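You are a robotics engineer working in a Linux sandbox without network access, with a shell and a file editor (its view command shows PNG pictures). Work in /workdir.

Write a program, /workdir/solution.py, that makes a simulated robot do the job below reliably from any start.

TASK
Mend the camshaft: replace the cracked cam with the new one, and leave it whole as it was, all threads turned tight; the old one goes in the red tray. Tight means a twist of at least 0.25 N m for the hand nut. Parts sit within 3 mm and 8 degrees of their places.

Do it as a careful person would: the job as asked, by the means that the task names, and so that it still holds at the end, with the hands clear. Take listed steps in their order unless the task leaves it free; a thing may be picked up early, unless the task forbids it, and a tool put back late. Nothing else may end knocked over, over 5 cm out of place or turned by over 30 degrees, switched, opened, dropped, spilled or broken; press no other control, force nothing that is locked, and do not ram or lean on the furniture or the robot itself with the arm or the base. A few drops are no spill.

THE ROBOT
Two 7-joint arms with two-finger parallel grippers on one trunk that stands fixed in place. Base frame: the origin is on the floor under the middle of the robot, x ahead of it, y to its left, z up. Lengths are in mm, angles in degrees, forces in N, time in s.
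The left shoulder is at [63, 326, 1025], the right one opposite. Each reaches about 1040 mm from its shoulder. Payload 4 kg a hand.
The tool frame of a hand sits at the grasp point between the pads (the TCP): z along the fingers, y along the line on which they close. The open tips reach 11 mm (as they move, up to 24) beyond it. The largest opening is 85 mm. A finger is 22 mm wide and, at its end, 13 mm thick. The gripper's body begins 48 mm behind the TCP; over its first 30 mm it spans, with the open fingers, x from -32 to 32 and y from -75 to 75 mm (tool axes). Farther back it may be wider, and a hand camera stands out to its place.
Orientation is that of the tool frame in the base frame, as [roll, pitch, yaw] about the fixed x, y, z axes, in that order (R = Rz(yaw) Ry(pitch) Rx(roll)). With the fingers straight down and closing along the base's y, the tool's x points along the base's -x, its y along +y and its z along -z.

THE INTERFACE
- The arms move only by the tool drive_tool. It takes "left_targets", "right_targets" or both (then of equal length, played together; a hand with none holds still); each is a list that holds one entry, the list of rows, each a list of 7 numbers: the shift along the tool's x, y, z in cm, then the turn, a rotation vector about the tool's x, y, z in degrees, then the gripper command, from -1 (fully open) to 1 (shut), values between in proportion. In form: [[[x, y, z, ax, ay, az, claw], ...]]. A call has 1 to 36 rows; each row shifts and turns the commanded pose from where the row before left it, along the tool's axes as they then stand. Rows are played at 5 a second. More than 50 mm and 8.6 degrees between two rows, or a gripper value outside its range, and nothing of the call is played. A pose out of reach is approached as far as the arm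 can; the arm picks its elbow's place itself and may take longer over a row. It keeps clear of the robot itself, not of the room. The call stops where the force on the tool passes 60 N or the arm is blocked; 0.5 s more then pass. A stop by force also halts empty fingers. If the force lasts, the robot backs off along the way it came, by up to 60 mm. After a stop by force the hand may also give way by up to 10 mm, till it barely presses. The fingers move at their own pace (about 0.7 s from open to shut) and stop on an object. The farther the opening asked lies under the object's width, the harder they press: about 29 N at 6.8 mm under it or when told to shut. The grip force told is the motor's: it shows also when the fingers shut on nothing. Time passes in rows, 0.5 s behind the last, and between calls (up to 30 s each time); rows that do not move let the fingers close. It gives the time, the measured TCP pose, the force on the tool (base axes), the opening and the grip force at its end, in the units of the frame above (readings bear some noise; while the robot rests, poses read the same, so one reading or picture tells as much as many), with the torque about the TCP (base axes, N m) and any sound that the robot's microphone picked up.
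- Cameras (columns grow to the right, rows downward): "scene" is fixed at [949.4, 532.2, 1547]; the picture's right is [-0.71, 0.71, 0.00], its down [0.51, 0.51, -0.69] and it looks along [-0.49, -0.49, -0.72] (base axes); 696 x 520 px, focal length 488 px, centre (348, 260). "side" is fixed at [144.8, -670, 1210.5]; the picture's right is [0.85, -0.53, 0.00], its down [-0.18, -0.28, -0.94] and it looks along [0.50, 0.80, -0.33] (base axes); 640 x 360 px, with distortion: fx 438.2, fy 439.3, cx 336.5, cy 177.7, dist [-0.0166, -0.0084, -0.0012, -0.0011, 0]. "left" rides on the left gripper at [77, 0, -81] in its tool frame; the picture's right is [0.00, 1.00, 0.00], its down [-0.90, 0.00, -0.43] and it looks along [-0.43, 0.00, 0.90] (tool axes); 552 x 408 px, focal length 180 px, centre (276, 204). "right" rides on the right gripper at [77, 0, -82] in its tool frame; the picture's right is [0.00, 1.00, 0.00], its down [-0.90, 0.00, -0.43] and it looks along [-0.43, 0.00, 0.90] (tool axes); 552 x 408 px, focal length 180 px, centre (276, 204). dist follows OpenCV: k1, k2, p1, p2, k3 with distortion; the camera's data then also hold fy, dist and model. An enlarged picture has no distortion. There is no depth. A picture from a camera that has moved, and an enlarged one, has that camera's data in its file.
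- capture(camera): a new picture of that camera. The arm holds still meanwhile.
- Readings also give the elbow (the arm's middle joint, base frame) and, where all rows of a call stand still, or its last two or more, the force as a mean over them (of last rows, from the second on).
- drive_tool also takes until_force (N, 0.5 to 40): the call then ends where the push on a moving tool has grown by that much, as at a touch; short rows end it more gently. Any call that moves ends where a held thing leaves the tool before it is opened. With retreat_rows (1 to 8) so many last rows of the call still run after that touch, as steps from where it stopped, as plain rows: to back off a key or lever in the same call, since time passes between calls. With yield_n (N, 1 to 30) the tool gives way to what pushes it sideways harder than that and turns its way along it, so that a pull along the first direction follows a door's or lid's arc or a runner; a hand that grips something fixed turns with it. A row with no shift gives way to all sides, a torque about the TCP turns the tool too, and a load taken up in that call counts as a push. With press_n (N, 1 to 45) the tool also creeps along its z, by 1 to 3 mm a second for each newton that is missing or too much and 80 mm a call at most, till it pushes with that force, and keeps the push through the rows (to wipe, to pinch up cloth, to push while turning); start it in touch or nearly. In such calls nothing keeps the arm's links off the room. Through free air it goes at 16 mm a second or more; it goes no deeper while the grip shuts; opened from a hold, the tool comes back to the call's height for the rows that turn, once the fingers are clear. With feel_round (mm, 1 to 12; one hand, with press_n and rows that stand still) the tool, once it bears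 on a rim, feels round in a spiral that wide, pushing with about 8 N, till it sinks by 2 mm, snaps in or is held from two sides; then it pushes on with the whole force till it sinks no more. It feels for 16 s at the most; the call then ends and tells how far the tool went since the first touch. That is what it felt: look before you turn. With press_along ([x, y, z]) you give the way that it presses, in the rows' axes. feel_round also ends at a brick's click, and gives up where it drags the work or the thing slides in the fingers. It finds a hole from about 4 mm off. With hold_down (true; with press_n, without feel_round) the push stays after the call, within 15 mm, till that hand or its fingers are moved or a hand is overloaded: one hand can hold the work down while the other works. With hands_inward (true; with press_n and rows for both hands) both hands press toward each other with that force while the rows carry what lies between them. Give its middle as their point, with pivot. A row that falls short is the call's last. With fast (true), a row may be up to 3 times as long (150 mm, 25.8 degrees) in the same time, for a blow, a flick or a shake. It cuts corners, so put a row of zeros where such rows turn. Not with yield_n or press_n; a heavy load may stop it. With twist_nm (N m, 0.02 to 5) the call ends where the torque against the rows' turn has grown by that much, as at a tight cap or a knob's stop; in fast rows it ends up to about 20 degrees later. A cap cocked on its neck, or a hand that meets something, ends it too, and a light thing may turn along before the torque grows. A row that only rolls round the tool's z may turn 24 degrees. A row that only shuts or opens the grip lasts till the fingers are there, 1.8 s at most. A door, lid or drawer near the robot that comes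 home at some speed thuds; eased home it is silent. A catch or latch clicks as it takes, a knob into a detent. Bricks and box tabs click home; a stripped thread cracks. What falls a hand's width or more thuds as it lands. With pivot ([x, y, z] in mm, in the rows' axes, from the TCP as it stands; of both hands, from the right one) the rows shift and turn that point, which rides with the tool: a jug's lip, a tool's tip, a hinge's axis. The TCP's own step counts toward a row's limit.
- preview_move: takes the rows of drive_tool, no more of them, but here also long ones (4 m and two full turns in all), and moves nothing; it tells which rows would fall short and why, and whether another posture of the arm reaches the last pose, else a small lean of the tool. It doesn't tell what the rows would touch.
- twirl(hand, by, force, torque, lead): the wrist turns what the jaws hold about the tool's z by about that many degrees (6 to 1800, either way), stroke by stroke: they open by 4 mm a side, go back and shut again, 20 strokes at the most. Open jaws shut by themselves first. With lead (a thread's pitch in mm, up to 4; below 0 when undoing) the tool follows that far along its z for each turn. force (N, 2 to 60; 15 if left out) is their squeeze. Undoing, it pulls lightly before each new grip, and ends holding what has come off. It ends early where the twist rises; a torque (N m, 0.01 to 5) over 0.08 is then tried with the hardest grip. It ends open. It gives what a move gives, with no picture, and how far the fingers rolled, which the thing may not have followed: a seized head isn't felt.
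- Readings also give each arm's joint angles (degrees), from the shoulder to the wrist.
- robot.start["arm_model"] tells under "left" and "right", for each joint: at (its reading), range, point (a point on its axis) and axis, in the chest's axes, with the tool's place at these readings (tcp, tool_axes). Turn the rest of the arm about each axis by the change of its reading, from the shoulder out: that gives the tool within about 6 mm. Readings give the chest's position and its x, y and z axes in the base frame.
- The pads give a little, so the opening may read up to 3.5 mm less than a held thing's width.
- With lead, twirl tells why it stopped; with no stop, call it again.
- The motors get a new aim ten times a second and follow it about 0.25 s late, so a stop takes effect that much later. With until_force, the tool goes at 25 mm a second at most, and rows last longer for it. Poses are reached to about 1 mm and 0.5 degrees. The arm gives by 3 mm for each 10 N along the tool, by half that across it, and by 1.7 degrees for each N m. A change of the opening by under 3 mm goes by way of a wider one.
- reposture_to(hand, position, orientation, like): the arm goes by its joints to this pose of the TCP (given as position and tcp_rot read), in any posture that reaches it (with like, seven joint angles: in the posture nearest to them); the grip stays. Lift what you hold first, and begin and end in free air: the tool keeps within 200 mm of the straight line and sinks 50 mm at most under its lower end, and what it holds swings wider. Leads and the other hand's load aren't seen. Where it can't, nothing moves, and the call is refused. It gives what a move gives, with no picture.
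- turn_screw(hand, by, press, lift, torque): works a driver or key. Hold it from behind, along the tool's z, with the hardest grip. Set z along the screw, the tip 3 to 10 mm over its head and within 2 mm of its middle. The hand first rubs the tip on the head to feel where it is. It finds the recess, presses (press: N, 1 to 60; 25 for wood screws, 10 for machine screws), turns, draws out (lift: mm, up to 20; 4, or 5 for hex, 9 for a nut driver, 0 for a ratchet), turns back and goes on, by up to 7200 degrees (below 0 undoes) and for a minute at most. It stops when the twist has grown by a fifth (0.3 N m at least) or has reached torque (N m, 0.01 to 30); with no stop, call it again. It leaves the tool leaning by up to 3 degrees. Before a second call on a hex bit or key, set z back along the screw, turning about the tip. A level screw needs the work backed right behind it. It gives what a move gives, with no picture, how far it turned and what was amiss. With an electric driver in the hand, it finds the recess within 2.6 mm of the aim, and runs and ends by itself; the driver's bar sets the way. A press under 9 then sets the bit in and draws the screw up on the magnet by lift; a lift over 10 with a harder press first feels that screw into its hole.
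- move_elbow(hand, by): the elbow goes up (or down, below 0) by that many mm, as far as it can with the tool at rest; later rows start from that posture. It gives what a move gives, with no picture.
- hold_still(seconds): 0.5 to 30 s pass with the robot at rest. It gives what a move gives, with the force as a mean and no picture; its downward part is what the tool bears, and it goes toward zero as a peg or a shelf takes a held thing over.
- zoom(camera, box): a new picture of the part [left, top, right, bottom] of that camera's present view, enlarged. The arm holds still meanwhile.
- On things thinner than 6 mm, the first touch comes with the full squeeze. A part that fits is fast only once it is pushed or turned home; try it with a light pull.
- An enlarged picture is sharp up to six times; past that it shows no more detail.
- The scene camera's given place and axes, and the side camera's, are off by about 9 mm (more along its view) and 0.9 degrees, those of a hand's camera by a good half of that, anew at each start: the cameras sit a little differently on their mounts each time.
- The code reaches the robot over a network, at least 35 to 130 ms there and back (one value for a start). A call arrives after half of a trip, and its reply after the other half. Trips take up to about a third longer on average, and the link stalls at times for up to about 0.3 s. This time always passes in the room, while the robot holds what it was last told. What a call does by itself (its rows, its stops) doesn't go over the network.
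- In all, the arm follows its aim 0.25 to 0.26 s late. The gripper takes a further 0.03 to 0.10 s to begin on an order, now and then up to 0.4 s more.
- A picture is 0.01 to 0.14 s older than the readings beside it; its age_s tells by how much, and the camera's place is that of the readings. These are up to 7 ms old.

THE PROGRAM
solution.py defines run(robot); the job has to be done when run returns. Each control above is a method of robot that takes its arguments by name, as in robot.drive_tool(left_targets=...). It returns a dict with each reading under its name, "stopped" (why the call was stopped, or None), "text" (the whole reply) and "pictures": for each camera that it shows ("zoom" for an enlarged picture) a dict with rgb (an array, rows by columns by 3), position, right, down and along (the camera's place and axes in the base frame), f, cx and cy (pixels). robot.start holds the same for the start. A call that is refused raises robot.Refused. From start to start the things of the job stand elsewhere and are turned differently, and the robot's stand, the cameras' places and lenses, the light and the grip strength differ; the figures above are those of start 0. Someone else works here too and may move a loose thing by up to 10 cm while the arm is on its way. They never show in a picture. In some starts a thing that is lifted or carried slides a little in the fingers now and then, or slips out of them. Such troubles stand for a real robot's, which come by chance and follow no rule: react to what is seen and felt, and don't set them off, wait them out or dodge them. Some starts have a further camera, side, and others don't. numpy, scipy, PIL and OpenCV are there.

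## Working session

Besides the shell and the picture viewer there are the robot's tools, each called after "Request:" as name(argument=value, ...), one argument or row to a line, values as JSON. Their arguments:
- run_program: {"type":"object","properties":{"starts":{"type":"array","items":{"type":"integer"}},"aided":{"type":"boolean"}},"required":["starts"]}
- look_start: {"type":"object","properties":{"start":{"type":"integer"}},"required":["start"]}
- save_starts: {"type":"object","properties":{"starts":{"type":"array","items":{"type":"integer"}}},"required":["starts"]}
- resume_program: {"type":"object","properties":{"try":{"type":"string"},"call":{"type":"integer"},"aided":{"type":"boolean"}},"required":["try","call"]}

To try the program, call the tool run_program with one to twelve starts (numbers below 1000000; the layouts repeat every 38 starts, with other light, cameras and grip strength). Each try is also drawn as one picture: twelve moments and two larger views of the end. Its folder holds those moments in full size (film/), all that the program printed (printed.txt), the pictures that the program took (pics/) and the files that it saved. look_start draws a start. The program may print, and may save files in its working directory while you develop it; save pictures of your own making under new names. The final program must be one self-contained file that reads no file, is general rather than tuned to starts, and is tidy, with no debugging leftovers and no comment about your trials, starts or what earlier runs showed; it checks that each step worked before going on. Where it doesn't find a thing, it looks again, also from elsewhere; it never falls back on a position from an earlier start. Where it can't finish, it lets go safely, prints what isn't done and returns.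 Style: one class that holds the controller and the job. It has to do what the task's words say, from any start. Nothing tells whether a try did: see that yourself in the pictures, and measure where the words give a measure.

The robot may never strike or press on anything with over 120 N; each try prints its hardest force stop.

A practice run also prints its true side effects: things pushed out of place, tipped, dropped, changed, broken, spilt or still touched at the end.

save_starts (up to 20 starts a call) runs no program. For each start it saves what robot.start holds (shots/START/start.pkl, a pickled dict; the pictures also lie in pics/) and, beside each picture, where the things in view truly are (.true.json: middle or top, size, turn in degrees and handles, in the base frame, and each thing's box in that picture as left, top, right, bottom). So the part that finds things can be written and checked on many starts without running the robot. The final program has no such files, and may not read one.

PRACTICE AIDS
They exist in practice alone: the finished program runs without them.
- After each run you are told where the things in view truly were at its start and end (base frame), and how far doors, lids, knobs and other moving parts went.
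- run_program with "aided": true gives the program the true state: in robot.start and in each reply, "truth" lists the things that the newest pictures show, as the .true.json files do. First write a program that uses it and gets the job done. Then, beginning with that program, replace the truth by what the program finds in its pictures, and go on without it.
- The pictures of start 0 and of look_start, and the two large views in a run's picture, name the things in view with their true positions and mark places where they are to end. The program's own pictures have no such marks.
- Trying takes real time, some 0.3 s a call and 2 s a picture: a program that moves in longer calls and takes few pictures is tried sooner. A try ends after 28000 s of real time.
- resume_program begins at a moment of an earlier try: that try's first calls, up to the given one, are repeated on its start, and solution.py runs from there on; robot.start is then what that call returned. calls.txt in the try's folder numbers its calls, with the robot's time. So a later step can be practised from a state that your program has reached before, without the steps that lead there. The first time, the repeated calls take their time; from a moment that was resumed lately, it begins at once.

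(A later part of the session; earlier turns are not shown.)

View /workdir/dev/m.png

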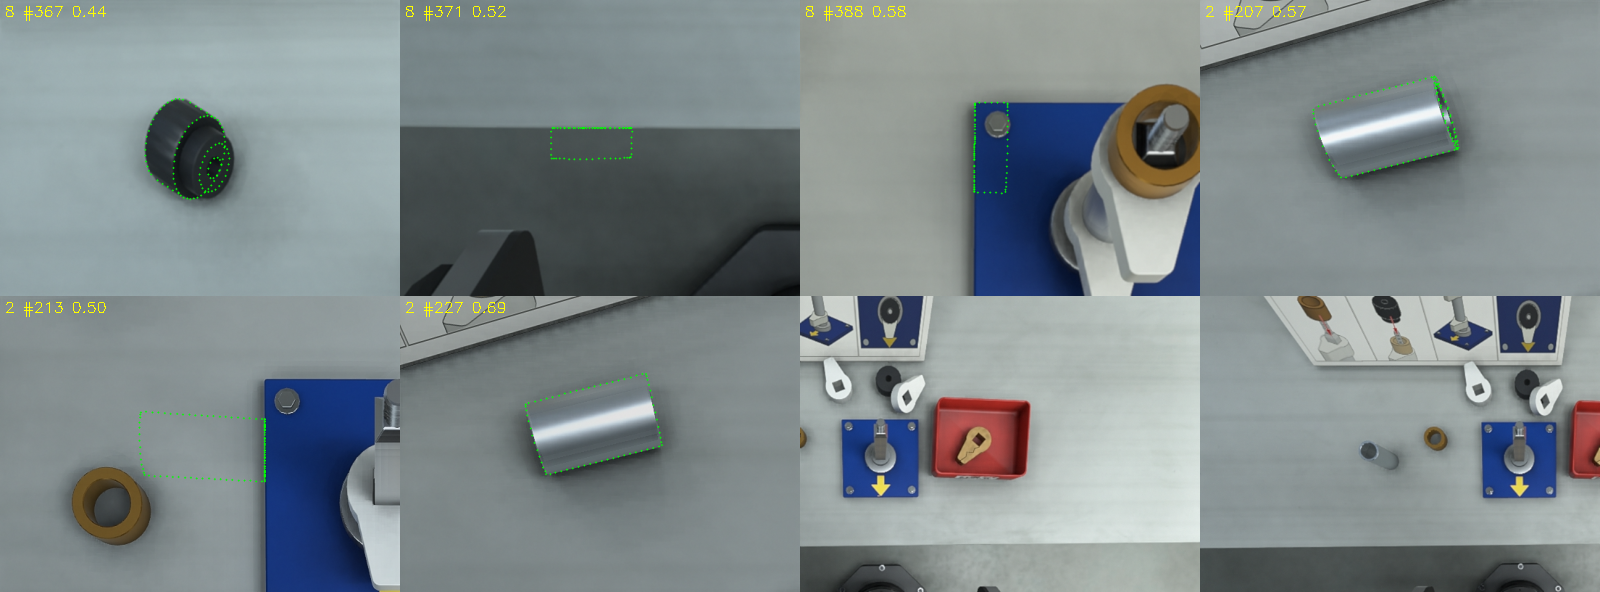

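```bash
cd /workdir && ls && cat build.sh && cat src/a_head.py src/a2_init.py
```

```text
build.sh
dev
pics
runs
shots
solution.py
src
src_v1
start0
#!/bin/sh
cd /workdir
cat src/a_head.py src/a2_init.py src/b_vision.py src/b2_table.py src/c_survey.py src/d_plan.py src/e_job.py > dev/sol.py
if [ "$1" = final ]; then cp dev/sol.py solution.py; else cat dev/sol.py dev/${1:-dbg}.py > solution.py; fi
python3 -m pyflakes dev/sol.py 2>/dev/null; python3 -c "import ast;ast.parse(open('/workdir/solution.py').read())"; wc -l dev/sol.py
"""Mend the upright camshaft: swap the cracked cam for the new one and rebuild the stack.

Lengths are in mm and angles in degrees. A pose is a pair (position, rotation matrix).
A part's frame lies at the middle of its lower face, z along its bore, x toward a cam's nose.
"""
import itertools

import cv2
import numpy as np
from scipy import ndimage
from scipy.optimize import least_squares
from scipy.spatial.transform import Rotation

UP = np.array([0.0, 0.0, 1.0])
HANDS = ('left', 'right')
MIRROR = {'left': -1, 'right': 1}

# The fixture, with heights above the table.
PLATE_HALF, PLATE_TOP = 65.0, 8.0
BOLTS = np.array([[53.0, 53.0, 11.0], [-53.0, 53.0, 11.0], [-53.0, -53.0, 11.0], [53.0, -53.0, 11.0]])
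STUD_TOP = 154.0
SHAFT = ((30.0, 25.0), (132.0, 11.5), (STUD_TOP, 6.0))  # top and radius of its collar, square and stud
THREAD, PITCH, TORQUE = 9.0, 1.5, 0.45  # the nut's travel, its pitch, and the twist it is tightened to in N m
TRAY_HALF, TRAY_RIM, TRAY_FLOOR = np.array([75.0, 60.0]), 35.0, 4.0


def turn(axis, angle):
    """Rotation matrix about a unit axis."""
    return cv2.Rodrigues(np.asarray(axis, float) * np.radians(angle))[0]


def rotvec(matrix):
    return Rotation.from_matrix(matrix).as_rotvec(degrees=True)


def wrap(angle, period=360.0):
    return (angle + period / 2) % period - period / 2


def bearing(vector):
    return float(np.degrees(np.arctan2(vector[1], vector[0])))


def heading(angle):
    return np.array([np.cos(np.radians(angle)), np.sin(np.radians(angle)), 0.0])


def attitude(azimuth, tilt):
    """Tool axes with the fingers leaning from straight down toward the azimuth, camera uppermost."""
    return turn(UP, azimuth) @ turn([0, 1, 0], -tilt) @ np.diag([1.0, -1.0, -1.0])


def compose(a, b):
    return a[0] + a[1] @ b[0], a[1] @ b[1]


def invert(a):
    return -a[1].T @ a[0], a[1].T


def raised(pose, by):
    return pose[0] + by * UP, pose[1]


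def facing(rotation):
    """Azimuth of a tool: the level direction square to the line on which its fingers close."""
    return bearing(np.cross(UP, rotation[:, 1]))


def middle_of(part, pose):
    return pose[0] + pose[1] @ [part['lobe'], 0, part['height'] / 2]


def swung(pose, pivot, rotation):
    return pivot + rotation @ (pose[0] - pivot), rotation @ pose[1]


def resting(part, rotation, spot):
    """Pose of a part, so turned, that stands or lies on level ground with its bore's middle over a spot."""
    rise = part['height'] if abs(rotation[2, 2]) > 0.7 else part['width']
    return spot + rise / 2 * UP - part['height'] / 2 * rotation[:, 2], rotation


def tip_reach(opening):
    """How far the finger tips stand beyond the TCP."""
    return 24.0 - 13.0 * (opening / 85.0) ** 2


def circle(radius, start=0.0, stop=360.0):
    angles = np.radians(np.linspace(start, stop, 73))
    return radius * np.column_stack([np.cos(angles), np.sin(angles)])


def contour(corners, spacing):
    """Evenly spaced points and tangents along an anticlockwise closed polygon."""
    corners = np.vstack([corners, corners[:1]])
    run = np.r_[0, np.cumsum(np.linalg.norm(np.diff(corners, axis=0), axis=1))]
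    along = np.arange(spacing / 2, run[-1], spacing)
    points, ahead = (np.column_stack([np.interp(s, run, corners[:, 0]), np.interp(s, run, corners[:, 1]), 0 * s])
                     for s in (along, along + 0.01))
    return points, (ahead - points) / np.linalg.norm(ahead - points, axis=1, keepdims=True)


CAM_OUTLINE = np.vstack([circle(20.9, 50, 310), [[42.8, -8.6], [44.6, -7.4], [45.3, -5.5],
                                                 [45.3, 5.5], [44.6, 7.4], [42.8, 8.6]]])
CAM_BORE = 8.5 * np.array([[1.0, 1.0], [-1.0, 1.0], [-1.0, -1.0], [1.0, -1.0]])

# width: between the pads; grip: height of the finger tips above the part's foot; lobe: how far its middle lies
# off the bore; skirt: height at which its flank begins; face: size of its top face, as a share of the outline.
PLAIN = dict(height=16.0, grip=3.0, lobe=0.0, skirt=0.0, face=1.0, keyed=False)
CAM = dict(PLAIN, outline=CAM_OUTLINE, bore=CAM_BORE, width=42.0, lobe=12.2, keyed=True)
SPACER = dict(PLAIN, outline=circle(14.9), bore=circle(12.2), width=30.0, height=60.0, grip=43.0)
BUSH = dict(PLAIN, outline=circle(17.9), bore=circle(12.2), width=36.0)
NUT = dict(PLAIN, outline=circle(20.5), bore=circle(5.25), width=42.0, height=24.0, grip=8.0, skirt=8.5, face=0.98)
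NUT_HUB = circle(12.0)

# Styles of grasp with their costs: the fingers' lean from the vertical, and how much higher than usual they hold.
STYLES = {(30, 0.0): 0.0, (15, 0.0): 0.6, (0, 0.0): 1.0, (0, 7.0): 4.0, (55, 0.0): 1.5, (62, 0.0): 2.0}
WIDE, NARROW = 20.0, 12.0  # how much wider than a part the fingers open: as a rule, and in a tight place


class CamshaftRepair:
    """Controller and job."""

    def __init__(self, robot):
        self.robot = robot
        self.now = dict(robot.start)
        self.arms = robot.start['arm_model']
        self.chest = (np.array(robot.start['chest position']), np.array(robot.start['chest axes']).T)
        self.shoulder = {h: self.chest[0] + self.chest[1] @ self.arms[h]['point'][1] for h in HANDS}
        self.base, self.nose = None, None
        self.mount, self.fixture, self.tone = {}, {}, {}
        self.aim = {h: self.pose(h) for h in HANDS}
        self.claw = {h: -1.0 for h in HANDS}
        self.hand = None
        self.held, self.hold, self.span, self.gape = None, None, None, None
        self.first = {c: self.view_of(robot.start['pictures'][c], c) for c in ('scene',) + HANDS}
        self.lens = {h: compose(invert(self.pose(h)), self.first[h]['told']) for h in HANDS}
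        self.tray, self.cells, self.room, self.inland = None, None, None, None
        self.tight = True

        # where: 'shaft', 'hand', 'table', 'tray', 'astray' (seen, but lying awkwardly) or None (to be looked for).
        def part(name, shape, seat, colour, tilts, where='shaft'):
            return dict(shape, name=name, seat=seat, colour=colour, tilts=tilts, where=where, pose=None, tried=[])

        self.cracked = part('cracked cam', CAM, 30.0, 'brown', (55, 62))
        self.spare = part('new cam', CAM, 30.0, 'pale', (55, 62), where=None)
        self.spacer = part('spacer tube', SPACER, 46.0, 'pale', (30,))
        self.cam = part('upper cam', CAM, 106.0, 'pale', (0, 15, 30))
        self.bush = part('bearing bush', BUSH, 122.0, 'brown', (0, 15, 30))
        self.nut = part('hand nut', NUT, 138.0, 'dark', (0,))
        self.parts = [self.cracked, self.spare, self.spacer, self.cam, self.bush, self.nut]

    @property
    def table(self):
        return self.base[2]

    def seat_of(self, part):
        return self.base + part['seat'] * UP, turn(UP, self.nose)

    def place_of(self, part):
        return self.seat_of(part) if part['where'] == 'shaft' else part['pose']

    # ------------------------------------------------------------------ arms

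    def call(self, control, **arguments):
        reply = getattr(self.robot, control)(**arguments)
        self.now.update(reply)
        return reply

    def offset(self, hand):
        """What to add to a hand's readings so that both hands have the fixture at the same place."""
        return self.base - self.fixture[hand] if hand in self.fixture else np.zeros(3)

    def pose(self, hand):
        rotation = Rotation.from_euler('xyz', self.now[hand + '_tcp_rot'], degrees=True).as_matrix()
        return self.now[hand + '_position'] + self.offset(hand), rotation

    def outward(self, hand, point):
        """Bearing of a point from the hand's shoulder."""
        return bearing(point - self.shoulder[hand])

    def chain(self, hand, joints):
        """Tool pose, joint axes and joint places at the given joint angles."""
        arm, link, axes, places = self.arms[hand], self.chest, [], []
        for axis, point, angle in zip(np.array(arm['axis']), np.array(arm['point']), joints - np.array(arm['at'])):
            axes.append(link[1] @ axis)
            places.append(link[0] + link[1] @ point)
            rotation = turn(axis, angle)
            link = compose(link, (point - rotation @ point, rotation))
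        return compose(link, (np.array(arm['tcp']), np.array(arm['tool_axes']).T)), np.array(axes), np.array(places)

    def solve(self, hand, goal, joints):
        """Elbow-up joint angles for a pose, well inside the joints' ranges, or None."""
        low, high = np.array(self.arms[hand]['range']).T + np.array([[8, 8, 8, 16, 8, 6, 10], [-8, -8, -8, -5, -8, -6, -10]])
        joints = np.array(joints, float)
        for _ in range(30):
            (position, rotation), axes, places = self.chain(hand, joints)
            error = np.r_[(goal[0] - position) / 300, np.radians(rotvec(goal[1] @ rotation.T))]
            if np.linalg.norm(error) < 0.004:
                return joints
            jacobian = np.vstack([np.cross(axes, position - places).T / 300, axes.T]) * [1, 1, 0, 1, 1, 1, 1]
            step = np.degrees(jacobian.T @ np.linalg.solve(jacobian @ jacobian.T + 1e-3 * np.eye(6), error))
            joints = np.clip(joints + step * min(1.0, 25 / np.abs(step).max()), low, high)
        return None

    def posture(self, hand, goal, flipped):
        """Joint angles for a pose with the wrist bent down or, for steep side grasps, flipped up."""
        if np.linalg.norm(goal[0] - 310 * goal[1][:, 2] - self.shoulder[hand]) > 735:
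            return None
        outward = self.outward(hand, goal[0])
        swivel = 0 if flipped else wrap(facing(goal[1]) - outward)
        seed = [outward * MIRROR[hand], 40, 0, 90, 0, -45 if flipped else 55, swivel * MIRROR[hand]]
        joints = self.solve(hand, goal, seed)
        return joints if joints is not None and joints[5] * (-1 if flipped else 1) > 10 else None

    def path(self, hand, start, goal, stride, swing, eased=False):
        """Poses from start to goal, turning about the vertical the way that the last joint has room for."""
        outward = [self.outward(hand, p) for p, _ in (start, goal)]
        swivel = [wrap(facing(r) - out) for (_, r), out in zip((start, goal), outward)]
        yaw = swivel[1] - swivel[0] + wrap(outward[1] - outward[0])
        lean = rotvec(start[1].T @ turn(UP, -yaw) @ goal[1])
        count = max(np.linalg.norm(goal[0] - start[0]) / stride, (abs(yaw) + np.linalg.norm(lean)) / swing, 1.0)
        shares = np.linspace(0, 1, int(np.ceil(count * (1.5 if eased else 1))) + 1)[1:]
        if eased:
            shares = shares ** 2 * (3 - 2 * shares)
        return [(start[0] + s * (goal[0] - start[0]),
                 turn(UP, s * yaw) @ start[1] @ Rotation.from_rotvec(s * lean, degrees=True).as_matrix()) for s in shares]

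    def rows(self, hand, poses):
        steps = (compose(invert(a), b) for a, b in zip([self.aim[hand]] + poses, poses))
        return [[*(shift / 10).tolist(), *rotvec(rotation).tolist(), self.claw[hand]] for shift, rotation in steps]

    def in_reach(self, hand, goals):
        """Whether the arm, as it stands, can pass through these poses."""
        poses = [p for a, b in zip([self.aim[hand]] + goals, goals) for p in self.path(hand, a, b, 200, 45)]
        reply = self.robot.preview_move(**{hand + '_targets': [self.rows(hand, poses)[:36]]})
        return 'every row is in reach' in reply['text']

    def move(self, goal, stride=45.0, touch=None, hand=None):
        """Go straight to a pose. Returns True where a touch of the given force ended the move."""
        hand = hand or self.hand
        return self.follow(hand, self.path(hand, self.aim[hand], goal, stride, 8.0, eased=touch is None), touch)

    def follow(self, hand, poses, touch=None):
        start, goal = self.aim[hand], poses[-1]
        rows = self.rows(hand, poses) + [[0.0] * 6 + [self.claw[hand]]] * 3
        options = {'until_force': touch} if touch else {}
        for first in range(0, len(rows), 36):
            reply = self.call('drive_tool', **{hand + '_targets': [rows[first:first + 36]]}, **options)
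            if reply['stopped'] or 'out of reach' in reply['text']:
                self.aim[hand] = self.pose(hand)
                self.check_hold(str(reply['stopped']))
                if touch and 'as much as was asked' in str(reply['stopped']):
                    way = (goal[0] - start[0]) / max(np.linalg.norm(goal[0] - start[0]), 1e-6)
                    self.aim[hand] = (start[0] + way * (way @ (self.aim[hand][0] - start[0])), goal[1])
                    return True
                raise RuntimeError(reply['stopped'] or f'the {hand} hand fell short of its aim')
        position, rotation = self.pose(hand)
        trust = 0.0 if np.linalg.norm(self.force(hand)) > 1.5 else 0.4
        self.aim[hand] = (goal[0] + trust * (position - goal[0]),
                          Rotation.from_rotvec(trust * rotvec(rotation @ goal[1].T), degrees=True).as_matrix() @ goal[1])
        self.check_hold()
        return False

    def unwind(self, hand):
        """Roll the hand back where its last joint is near the end of its range."""
        wound = self.now[hand + '_joint angles'][6] * MIRROR[hand]
        if abs(wound) > 100:
            position, rotation = self.aim[hand]
            self.follow(hand, [(position, rotation @ turn(UP, angle)) for angle in np.linspace(0, wound, 17)[1:]])

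    def force(self, hand):
        return np.array(self.now.get(hand + '_mean force', self.now[hand + '_force']))

    def fingers(self, opening):
        """Ask for an opening; returns the one reached."""
        hand = self.hand
        self.claw[hand] = float(np.clip(1 - 2 * opening / 85, -1, 1))
        return self.call('drive_tool', **{hand + '_targets': [[[0.0] * 6 + [self.claw[hand]]] * 3]})[hand + '_opening']

    def check_hold(self, why=''):
        if self.held and (self.now[self.hand + '_opening'] < self.span - 8 or 'left the tool' in why):
            part, self.held = self.held, None
            part.update(where=None, pose=compose(self.pose(self.hand), self.hold))
            self.fingers(self.gape)
            raise RuntimeError(f"the {part['name']} slipped out of the fingers")

    def reposture(self, hand, goal, flipped):
        joints = self.posture(hand, goal, flipped)
        like = {} if joints is None else {'like': joints.tolist()}
        angles = Rotation.from_matrix(goal[1]).as_euler('xyz', degrees=True)
        try:
            self.call('reposture_to', hand=hand, position=(goal[0] - self.offset(hand)).tolist(),
                      orientation=angles.tolist(), **like)
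        except self.robot.Refused:
            return False
        self.aim[hand] = self.pose(hand)
        return True

    def rest_pose(self, hand, flipped):
        """High up, and off to the hand's own side of the work."""
        azimuth = self.outward(hand, self.base) + (50 if hand == 'left' else -50)
        position = self.shoulder[hand] + (600 if flipped else 350) * heading(azimuth)
        return np.r_[position[:2], self.table + 380], attitude(azimuth, 60 if flipped else 0)

    def flipped(self, hand):
        return self.now[hand + '_joint angles'][5] < 0

    def withdraw(self, hand):
        """Take a hand up and away from the work."""
        goal = self.rest_pose(hand, self.flipped(hand))
        if np.linalg.norm(self.aim[hand][0] - goal[0]) < 30:
            return
        climb = self.table + 230 - self.aim[hand][0][2]
        if climb > 5:
            inward = 0.4 * max(climb - 60, 0) * heading(self.outward(hand, self.aim[hand][0]))
            above = raised(self.aim[hand], climb)
            self.move(above if self.in_reach(hand, [above]) else (above[0] - inward, above[1]), hand=hand)
        if self.in_reach(hand, [goal]):
            self.move(goal, hand=hand)
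        elif not self.reposture(hand, goal, self.flipped(hand)):
            raise RuntimeError(f'the {hand} hand cannot withdraw')

    def engage(self, hand, flipped, goals):
        """Make this the working hand, in a posture from which it reaches the given poses."""
        self.withdraw('left' if hand == 'right' else 'right')
        self.hand = hand
        joints = self.now[hand + '_joint angles']
        easy = self.flipped(hand) == flipped and joints[1] > -25 and abs(joints[2]) < 55
        if easy and self.in_reach(hand, self.route(goals[0]) + goals[1:]):
            return True
        self.withdraw(hand)
        front = (goals[0][0] - 80 * heading(self.outward(hand, goals[0][0])))[:2]
        for goal in ((np.r_[front, self.table + 340], goals[0][1]), self.rest_pose(hand, flipped)):
            if self.posture(hand, goal, flipped) is not None and self.reposture(hand, goal, flipped):
                break
        return self.in_reach(hand, self.route(goals[0]) + goals[1:])

    # ------------------------------------------------------------------ keeping clear

    def obstacles(self, but=None):
        """Upright prisms: middle with the height of the top, yaw, half sides, rounding."""
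        prisms = [(self.base + PLATE_TOP * UP, self.nose, (PLATE_HALF, PLATE_HALF), 0.0)]
        prisms += [(self.base + turn(UP, self.nose) @ bolt + UP, 0.0, (0, 0), 7.0) for bolt in BOLTS]
        prisms += [(self.base + top * UP, 0.0, (0, 0), radius) for top, radius in SHAFT]
        if self.tray:
            for k in range(4):
                yaw = bearing(self.tray[1][:, 0]) + 90 * k
                wall = self.tray[0] + (TRAY_HALF[k % 2] - 2) * heading(yaw) + TRAY_RIM * UP
                prisms.append((wall, yaw, (0, TRAY_HALF[1 - k % 2]), 3.0))
        for part in self.parts:
            if part is not but and part['where'] in ('shaft', 'table', 'tray'):
                pose = self.place_of(part)
                prisms.append((middle_of(part, pose) + part['height'] / 2 * UP, bearing(pose[1][:, 0]),
                               (part['lobe'], 0), part['width'] / 2))
            elif part is not but and part['where'] == 'astray':
                prisms.append((middle_of(part, part['pose']) + 25 * UP, 0.0, (0, 0), 34.0))
        return prisms

    def on_axis(self, position):
        return np.linalg.norm((position - self.base)[:2]) < 10

    def in_tray(self, points):
        return self.tray is not None and (np.abs((points - self.tray[0]) @ self.tray[1])[..., :2] < TRAY_HALF - 8).all(-1)

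    def ground(self, points):
        """Height of what lies under these points: the table, the plate or the tray's floor."""
        on_plate = (np.abs((points - self.base) @ turn(UP, self.nose))[..., :2] < PLATE_HALF).all(-1)
        return self.table + PLATE_TOP * on_plate + TRAY_FLOOR * self.in_tray(points)

    @staticmethod
    def hull(opening):
        """Points that fill the hand, in the tool frame."""
        pad, tip = opening / 2, tip_reach(opening)
        boxes = [(-20, 20, -44, 44, -100, -47), (-55, -31, -17, 17, -120, -80), (65, 99, -13, 13, -116, -81),
                 (-38, 38, -38, 38, -220, -100), (38, 78, -45, 45, -165, -137)]
        for s in (1, -1):
            boxes += [(-11, 11, s * pad, s * (pad + 13), tip - 40, tip), (-9, 9, s * 62, s * 76, -95, -30),
                      (-14, 14, s * (pad + 4), s * (pad + 33), tip - 57, tip - 38)]
        return np.vstack([np.stack(np.meshgrid(*(np.linspace(a, b, int(abs(b - a) / 16) + 2)
                                                 for a, b in zip(box[::2], box[1::2]))), -1).reshape(-1, 3) for box in boxes])

    def clearance(self, points, prisms, terrain=True):
        """Least gap between the points and the prisms, or what rises behind the bare table."""
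        gap = np.inf
        behind = points[(points - self.base) @ heading(self.nose) < -40]
        if terrain and self.inland is not None and len(behind):
            rise = np.minimum(-2.5 * (self.charted(self.inland, behind) + 10), 280)
            gap = np.min(behind[:, 2] - self.table - rise, where=rise > 0, initial=gap)
        for top, yaw, half, rounding in prisms:
            local = (points - top) @ turn(UP, yaw)
            beside = np.linalg.norm(np.maximum(np.abs(local[:, :2]) - half, 0), axis=1) - rounding
            gap = min(gap, np.maximum(beside, local[:, 2]).min())
        return gap

    def route(self, goal, start=None):
        """Up, across and down to a pose, as low as leaves a margin over everything on the way."""
        hand, start = self.hand, start or self.aim[self.hand]
        points = self.hull(self.now[hand + '_opening'])
        if self.held:
            rims = [contour(self.held['outline'], 8.0)[0] + z * UP for z in (-3, self.held['height'])]
            points = np.vstack([points, np.vstack(rims) @ self.hold[1].T + self.hold[0]])
        prisms = self.obstacles()
        for z in np.arange(min(start[0][2], goal[0][2], self.table + 290), self.table + 300, 10.0):
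            over = [raised(end, max(z - end[0][2], 0)) for end in (start, goal)]
            swept = np.vstack([points @ r.T + p for p, r in self.path(hand, over[0], over[1], 20, 12)])
            if self.clearance(swept, prisms) > 10 and swept[:, 2].min() > self.table + 20:
                break
        return [o for o, end in zip(over, (start, goal)) if o[0][2] > end[0][2] + 1] + [goal]

    def travel(self, goal):
        for pose in self.route(goal):
            self.move(pose, stride=35.0 if self.held else 45.0)
```

```bash
cd /workdir && cat src/b_vision.py src/b2_table.py
```

```text
    # ------------------------------------------------------------------ pictures

    def view_of(self, picture, camera):
        """A picture with its camera's pose, corrected by that camera's calibration."""
        axes = Rotation.from_matrix(np.column_stack([picture[k] for k in ('right', 'down', 'along')])).as_matrix()
        view = dict(camera=camera, rgb=picture['rgb'], f=picture['f'], told=(picture['position'] + self.offset(camera), axes),
                    centre=np.array([picture['cx'], picture['cy']]) - 0.5)
        return self.mounted(view, self.mount.get(camera, np.zeros(6)))

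    @staticmethod
    def mounted(view, error):
        eye, axes = compose(view['told'], (error[:3], Rotation.from_rotvec(error[3:], degrees=True).as_matrix()))
        return dict(view, eye=eye, axes=axes)

    @staticmethod
    def project(view, points):
        local = (points - view['eye']) @ view['axes']
        return view['f'] * local[..., :2] / np.maximum(local[..., 2:], 1e-3) + view['centre']

    @staticmethod
    def on_plane(view, pixel, z):
        ray = view['axes'] @ np.r_[(np.asarray(pixel) - view['centre']) / view['f'], 1.0]
        return view['eye'] + ray * (z - view['eye'][2]) / ray[2]

    @staticmethod
    def sample(image, pixels):
        count = pixels.size // 2
        padded = np.zeros((count // 1024 + 1, 1024, 2), np.float32)
        padded.reshape(-1, 2)[:count] = np.clip(pixels, -1e4, 1e4).reshape(-1, 2)
        values = cv2.remap(image, padded, None, cv2.INTER_LINEAR).reshape((-1,) + image.shape[2:])
        return values[:count].reshape(pixels.shape[:-1] + image.shape[2:])

    @staticmethod
    def grid(middle, half, cell, z):
        steps = np.arange(-half, half + cell / 2, cell)
        x, y = np.meshgrid(middle[0] + steps, middle[1] + steps)
        return np.stack([x, y, np.full_like(x, z)], -1)

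    @staticmethod
    def tinted(view, colour):
        """Mask of the pixels of a strong colour."""
        r, g, b = np.moveaxis(cv2.GaussianBlur(view['rgb'].astype(np.float32), (0, 0), 0.7), -1, 0)
        if colour == 'blue':
            return (b > 1.45 * r + 6) & (b > 1.25 * g)
        if colour == 'red':
            return (r > 1.7 * g + 8) & (r > 1.6 * b + 8) & (g < 1.45 * b + 6)
        return (np.minimum(r, g) > 1.45 * b + 15) & (g > 0.8 * r)

    @staticmethod
    def slopes(rgb, sigma):
        """Gradients of the log brightness per colour, and the level of their noise."""
        image = cv2.GaussianBlur(np.log(rgb.astype(np.float32) + 25), (0, 0), sigma)
        gx, gy = (cv2.Sobel(image, cv2.CV_32F, *d) / 8 for d in ((1, 0), (0, 1)))
        floor = np.percentile(np.sqrt((gx ** 2 + gy ** 2).sum(-1))[::3, ::3], 35)
        return gx, gy, max(float(floor), 0.002 / sigma)

    def directions(self, rgb, sigma):
        """Edge direction as a doubled-angle vector whose length saturates with the contrast."""
        gx, gy, noise = self.slopes(rgb, sigma)
        xx, yy, xy = (gx * gx).sum(-1), (gy * gy).sum(-1), (gx * gy).sum(-1)
        return np.dstack([xx - yy, 2 * xy]) / (xx + yy + (4 * noise) ** 2)[..., None]

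    # ------------------------------------------------------------------ fitting a part to a picture

    @staticmethod
    def edges(part, pose, eye, spacing=1.5):
        """Points and tangents, in the part's frame, of the edges that face the eye."""
        eye = pose[1].T @ (eye - pose[0])
        top = part['height'] * UP
        rim, rim_way = contour(part['outline'], spacing)
        bore, bore_way = contour(part['bore'], spacing)
        foot = rim + part['skirt'] * UP
        sight = eye - foot
        turned = (np.cross(rim_way, UP) * sight).sum(1) / np.linalg.norm(sight, axis=1)
        through = (bore + (eye - bore) * top[2] / max(eye[2], top[2] + 1))[:, :2]
        inside = np.abs(through).max(1) if part['keyed'] else np.linalg.norm(through, axis=1)
        flank, lit = turned > 0.12, (inside < part['bore'].max() - 0.8) & (part['skirt'] == 0)
        over, under = eye[2] > top[2], eye[2] < 0
        lines = [(part['face'] * rim + top, rim_way, flank | over), (foot, rim_way, flank | under),
                 (bore + top, bore_way, over), (bore, bore_way, lit | under)]
        if part['skirt']:
            lines.append((*contour(NUT_HUB, spacing), under))
        if abs(pose[1][2, 2]) < 0.7:
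            for z in np.arange(spacing / 2, top[2] - part['skirt'], spacing):
                lines.append((foot + z * UP, UP + 0 * rim_way, turned * np.roll(turned, 1) < 0))
        return tuple(np.vstack([line[k][np.broadcast_to(line[2], len(line[k]))] for line in lines]) for k in (0, 1))

    def outline_in(self, view, points, tangents):
        pixels = self.project(view, points)
        way = self.project(view, points + 0.1 * tangents) - pixels
        way /= np.linalg.norm(way, axis=-1, keepdims=True) + 1e-9
        return pixels, np.stack([way[..., 1], -way[..., 0]], -1)

    def refine(self, view, slopes, part, pose, freedom):
        """Pull a pose onto the nearest edges. freedom: columns of allowed shifts and turns, scaled by their spread."""
        gx, gy, noise = slopes
        scale = view['f'] / np.linalg.norm(pose[0] - view['eye'])
        start, state, quality = pose, np.zeros(freedom.shape[1]), 0.0
        pivot = start[0] + start[1] @ (part['height'] / 2 * UP)

        def posed(values):
            step = freedom @ values
            position, rotation = swung(start, pivot, cv2.Rodrigues(np.radians(step[3:]))[0])
            return position + step[:3], rotation

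        for reach in (2.5, 2.0, 1.5, 1.2, 1.2, 1.2):
            pose = posed(state)
            points, tangents = self.edges(part, pose, view['eye'])
            pixels, normals = self.outline_in(view, points @ pose[1].T + pose[0], tangents @ pose[1].T)
            span = max(reach * scale, 3.0)
            offsets = np.linspace(-span, span, 41)
            probes = pixels[:, None] + offsets[None, :, None] * normals[:, None]
            across = np.linalg.norm(self.sample(gx, probes) * normals[:, None, :1] +
                                    self.sample(gy, probes) * normals[:, None, 1:], axis=-1)
            best = np.argmax(across * np.exp(-0.7 * (offsets / span) ** 2), axis=1)
            strength = across[np.arange(len(best)), best]
            contrast = strength ** 2 / (strength ** 2 + (3 * noise) ** 2 + np.median(across, axis=1) ** 2)
            miss, tolerance = offsets[best], max(0.3 * scale, 0.8)
            quality = float(np.mean(contrast * np.exp(-0.5 * (miss / tolerance) ** 2)))
            nudged = [posed(state + 1e-3 * e) for e in np.eye(len(state))]
            jacobian = np.column_stack([((self.project(view, points @ r.T + p) - pixels) * normals).sum(1) / 1e-3
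                                        for p, r in nudged])
            step = np.zeros(len(state))
            for width in (span / 2, span / 3, span / 4):
                weight = contrast / (1 + ((miss - jacobian @ step) / width) ** 2) ** 2 / (3 * tolerance) ** 2
                step = np.linalg.solve(jacobian.T @ (weight[:, None] * jacobian) + np.eye(len(state)),
                                       jacobian.T @ (weight * miss) - state)
            state = state + step
        return posed(state), quality

    def agreement(self, view, field, part, pose, shifts):
        """How well the edge directions in a picture follow the part's edges, for each shift of a pose."""
        points, tangents = self.edges(part, pose, view['eye'], 3.0)
        points = points @ pose[1].T + pose[0]
        across, down = self.outline_in(view, points, tangents @ pose[1].T)[1].T
        seen = self.sample(field, self.project(view, shifts[:, None] + points))
        return (seen[..., 0] @ (across ** 2 - down ** 2) + seen[..., 1] @ (2 * across * down)) / len(points)

    def fit(self, view, part, guess, rotations, pivot, shifts, freedom):
        """Best pose of the part, and its quality from 0 to 1, from the guess and the likeliest turns and shifts of it."""
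        scale = view['f'] / np.linalg.norm(guess[0] - view['eye'])
        field = self.directions(view['rgb'], max(0.7 * scale, 1.0))
        turned = [swung(guess, pivot, rotation) for rotation in rotations]
        angles = np.linalg.norm(rotvec(rotations), axis=1)
        score = np.array([self.agreement(view, field, part, pose, shifts) for pose in turned]) - 0.003 * angles[:, None]
        marks = np.array([[0, 0, part['height']], [0, 0, 0], [3 * part['lobe'], 0, 0]])
        pixels = np.array([self.project(view, shifts[:, None] + marks @ r.T + p) for p, r in turned])
        starts, t = [guess], angles.argmin()
        for _ in range(6):
            s = score[t].argmax()
            starts.append((turned[t][0] + shifts[s], turned[t][1]))
            score[np.linalg.norm(pixels - pixels[t, s], axis=-1).max(-1) < 2.5 * scale] = -1
            t = score.max(1).argmax()
        slopes = self.slopes(view['rgb'], max(0.15 * scale, 0.8))
        return max((self.refine(view, slopes, part, start, freedom) for start in starts),
                   key=lambda found: found[1] - 0.001 * np.linalg.norm(rotvec(found[0][1] @ guess[1].T)))

    def fit_resting(self, view, part, guess, spread, swing):
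        """Fit a part that lies level within a spread (mm) and a swing (degrees) of the guess."""
        turnable = part['keyed'] or abs(guess[1][2, 2]) < 0.7
        spins = [turn(UP, a) for a in (np.arange(-swing, swing + 1, 6.0) if turnable else [0.0])]
        return self.fit(view, part, guess, spins, middle_of(part, guess), self.grid((0, 0), spread, 2.0, 0.0).reshape(-1, 3),
                        np.diag([5, 5, 0.5, 0.3, 0.3, 8.0 * turnable]))

    def fit_leaning(self, view, part, guess):
        """Fit a part that may lean on something."""
        leans = [np.eye(3)] + [turn(heading(a), tilt) for tilt in (14, 28) for a in range(0, 360, 45)]
        spins = (-10, 0, 10) if part['keyed'] or abs(guess[1][2, 2]) < 0.7 else (0,)
        return self.fit(view, part, guess, [lean @ turn(UP, a) for lean in leans for a in spins], middle_of(part, guess),
                        self.grid((0, 0), 10, 2.0, 0.0).reshape(-1, 3), np.diag([6, 6, 6, 10, 10, 8]))

    def fit_held(self, view, part, guess, tool):
        """Fit a part that may have slid or swivelled between the pads."""
        closing, axis = tool[1][:, 1], guess[1][:, 2]
        rotations = [turn(closing, pitch) @ turn(axis, spin)
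                     for pitch in range(-24, 25, 6) for spin in ((-8, 0, 8) if part['keyed'] else (0,))]
        shifts = np.array([ahead * np.cross(closing, UP) - down * UP for ahead in range(-12, 13, 2) for down in range(-4, 13, 2)])
        freedom = np.zeros((6, 6))
        freedom[:3, :3] = tool[1] * [4.0, 1.0, 4.0]
        freedom[3:, 3:] = np.column_stack([6 * closing, 0.7 * np.cross(closing, axis), 6.0 * part['keyed'] * axis])
        slid = self.fit(view, part, guess, rotations, guess[0] + (part['grip'] + 7) * axis, shifts, freedom)
        firm = self.fit_resting(view, part, guess, 2, 6)
        return firm if firm[1] > slid[1] - 0.05 else slid

    # ------------------------------------------------------------------ finding the fixture and the tray

    def spot_plate(self, views):
        """Rough middle of the blue plate on the table: the place and height on which the views agree."""
        masks = [self.tinted(view, 'blue').astype(np.float32) for view in views]
        radius = np.linalg.norm(self.grid((0, 0), 128, 8.0, 0.0), axis=-1)
        inner, outer = (radius < 68) & (radius > 30), (radius > 90) & (radius < 128)
        kernel = (inner / inner.sum() - 2 * outer / outer.sum()).astype(np.float32)
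        best = (0.0, None)
        for z in np.arange(600.0, 950.0, 10.0):
            cells = self.grid((500, 0), 800, 8.0, z)
            score = sum(np.maximum(cv2.filter2D(self.sample(mask, self.project(view, cells)), -1, kernel), 0)
                        for view, mask in zip(views, masks))
            if score.max() > best[0]:
                best = (score.max(), cells.reshape(-1, 3)[score.argmax()] - PLATE_TOP * UP)
        return best[1] if best[0] > 0.75 else None

    def bolts_in(self, view):
        """Pixels of the bolt heads: round gaps of the right size in the blue."""
        blue = self.tinted(view, 'blue')
        blue = ndimage.binary_closing(blue, iterations=1)
        labels, count = ndimage.label(ndimage.binary_fill_holes(blue) & ~blue)
        found = []
        for k, box in enumerate(ndimage.find_objects(labels), 1):
            rows, columns = np.nonzero(ndimage.binary_fill_holes(labels[box] == k))
            pixel = np.array([columns.mean() + box[1].start, rows.mean() + box[0].start])
            here, right, below = (self.on_plane(view, pixel + d, self.table + BOLTS[0, 2]) for d in ((0, 0), (1, 0), (0, 1)))
            spots = np.outer(columns, right - here) + np.outer(rows, below - here)
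            radii = 2 * np.sqrt(np.linalg.eigvalsh(np.cov(spots[:, :2].T))) if len(rows) > 20 else np.zeros(2)
            if radii[0] > 5.0 and radii[1] < 8.5 and radii[1] < 1.3 * radii[0]:
                found.append(pixel)
        return found

    def spot_tray(self, views):
        """Pose of the red tray: the rectangle that is red both at the height of its rim and of its foot."""
        cells = self.grid(self.base, 720, 4.0, self.table)
        red = 0.0
        for view in views:
            mask = self.tinted(view, 'red').astype(np.float32)
            red = np.maximum(red, np.minimum(*(self.sample(mask, self.project(view, cells + z * UP))
                                               for z in (TRAY_FLOOR, TRAY_RIM))))
        best = (0.0, None)
        for yaw in np.arange(0, 180, 3.0):
            beyond = (np.abs(self.grid((0, 0), 120, 4.0, 0.0) @ turn(UP, yaw))[..., :2] - TRAY_HALF).max(-1)
            inside, rim, outside = beyond < 0, (beyond < 0) & (beyond > -10), (beyond > 1) & (beyond < 20)
            kernel = 0.4 * inside / inside.sum() + 0.6 * rim / rim.sum() - 3 * outside / outside.sum()
            score = cv2.filter2D(red, -1, kernel.astype(np.float32))
            if score.max() > best[0]:
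                best = (score.max(), (cells.reshape(-1, 3)[score.argmax()], turn(UP, yaw)))
        return best[1] if best[0] > 0.4 else None

    def map_table(self, views):
        """Chart the table round the plate: how far each place is from its borders, and from anything on it."""
        self.cells = self.grid(self.base, 720, 4.0, self.table)
        bare = np.zeros(self.cells.shape[:2], bool)
        for view in views:
            gx, gy, noise = self.slopes(view['rgb'], 1.6)
            smooth = np.sqrt((gx ** 2 + gy ** 2).sum(-1)) < max(3.5 * noise, 0.016)
            smooth = ndimage.binary_erosion(smooth & ~self.tinted(view, 'red'), iterations=2)
            bare |= self.sample(smooth.astype(np.float32), self.project(view, self.cells)) > 0.9
        reach = np.linalg.norm(self.cells - self.base, axis=-1)
        labels, _ = ndimage.label(ndimage.binary_erosion(bare, iterations=3))
        votes = np.bincount(labels[(reach < 140) & (labels > 0)], minlength=2)
        bare &= ndimage.binary_dilation(np.isin(labels, np.flatnonzero(votes > 0.15 * votes.sum())), iterations=4)
        table = ndimage.binary_fill_holes(ndimage.binary_closing(bare, iterations=3) | (reach < 110))
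        self.room = 4 * ndimage.distance_transform_edt(bare)
        self.inland = 4 * (ndimage.distance_transform_edt(table) - ndimage.distance_transform_edt(~table))

    def charted(self, chart, points):
        columns, rows = np.clip(np.round((points[:, :2] - self.cells[0, 0, :2]) / 4), 0, len(chart) - 1).astype(int).T
        return chart[rows, columns]

    def likely_places(self, view, part):
        """Where a picture shows something like the part, at rest or hanging on the shaft, as (score, pose)."""
        field = self.directions(view['rgb'], 1.4)
        busy = cv2.blur(np.linalg.norm(field, axis=-1), (41, 41))
        cells = self.cells[self.inland > -30]
        cells[:, 2] = self.ground(cells)
        pixels = self.project(view, cells + part['height'] / 2 * UP)
        cells = cells[(self.sample(busy, pixels) > 0.22) & (np.linalg.norm(cells - self.base, axis=1) > 38)]
        tiles = np.unique(cells[:, :2] // 56, axis=0, return_inverse=True)[1]
        stack = max([p['seat'] + p['height'] for p in self.parts if p['where'] == 'shaft'] + [self.spare['seat']])
        groups = [cells[tiles == k] for k in np.unique(tiles)]
        groups += [self.base + np.outer(np.arange(z, min(z + 32, STUD_TOP), 2.0), UP) for z in np.arange(stack, STUD_TOP, 32)]
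        rotations = [turn(UP, yaw) for yaw in (range(0, 360, 8) if part['keyed'] else [0])]
        if not part['keyed']:
            rotations += [turn(UP, yaw) @ turn([0, 1, 0], 90) for yaw in range(0, 360 if part['skirt'] else 180, 10)]
        if part['skirt']:
            rotations.append(turn([1, 0, 0], 180))
        found = []
        for spots in groups:
            middle = spots.mean(0)
            score = np.array([self.agreement(view, field, part, resting(part, r, middle), spots - middle) for r in rotations])
            r, s = np.unravel_index(score.argmax(), score.shape)
            pose = resting(part, rotations[r], spots[s])
            if score[r, s] > 0.35:
                inland = self.charted(self.inland, spots[[s]])[0] > 0
                found.append((score[r, s] + 0.15 * inland + 0.15 * self.has_colour(view, part, pose), pose))
        return found

    def has_colour(self, view, part, pose):
        """Whether the part's colour shows at this pose, judged against the table's."""
        if abs(pose[1][2, 2]) > 0.7:
            ring = contour(part['outline'], 3.0)[0] * max(0.82, 13.5 / np.abs(part['outline']).max())
            points = (ring + (part['height'] if pose[1][2, 2] > 0 else part['skirt']) * UP) @ pose[1].T + pose[0]
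        else:
            points = pose[0] + np.outer(np.linspace(part['skirt'] + 2, part['height'] - 2, 9), pose[1][:, 2]) + part['width'] / 2 * UP
        red, green, blue = (np.median(self.sample(view['rgb'], self.project(view, points)), axis=0) + 10) / self.tone[view['camera']]
        colour = 'brown' if red > 1.3 * blue else 'dark' if green < 0.6 else 'pale'
        return colour == part['colour'] and red < 1.9 * green and blue < 1.7 * red
```

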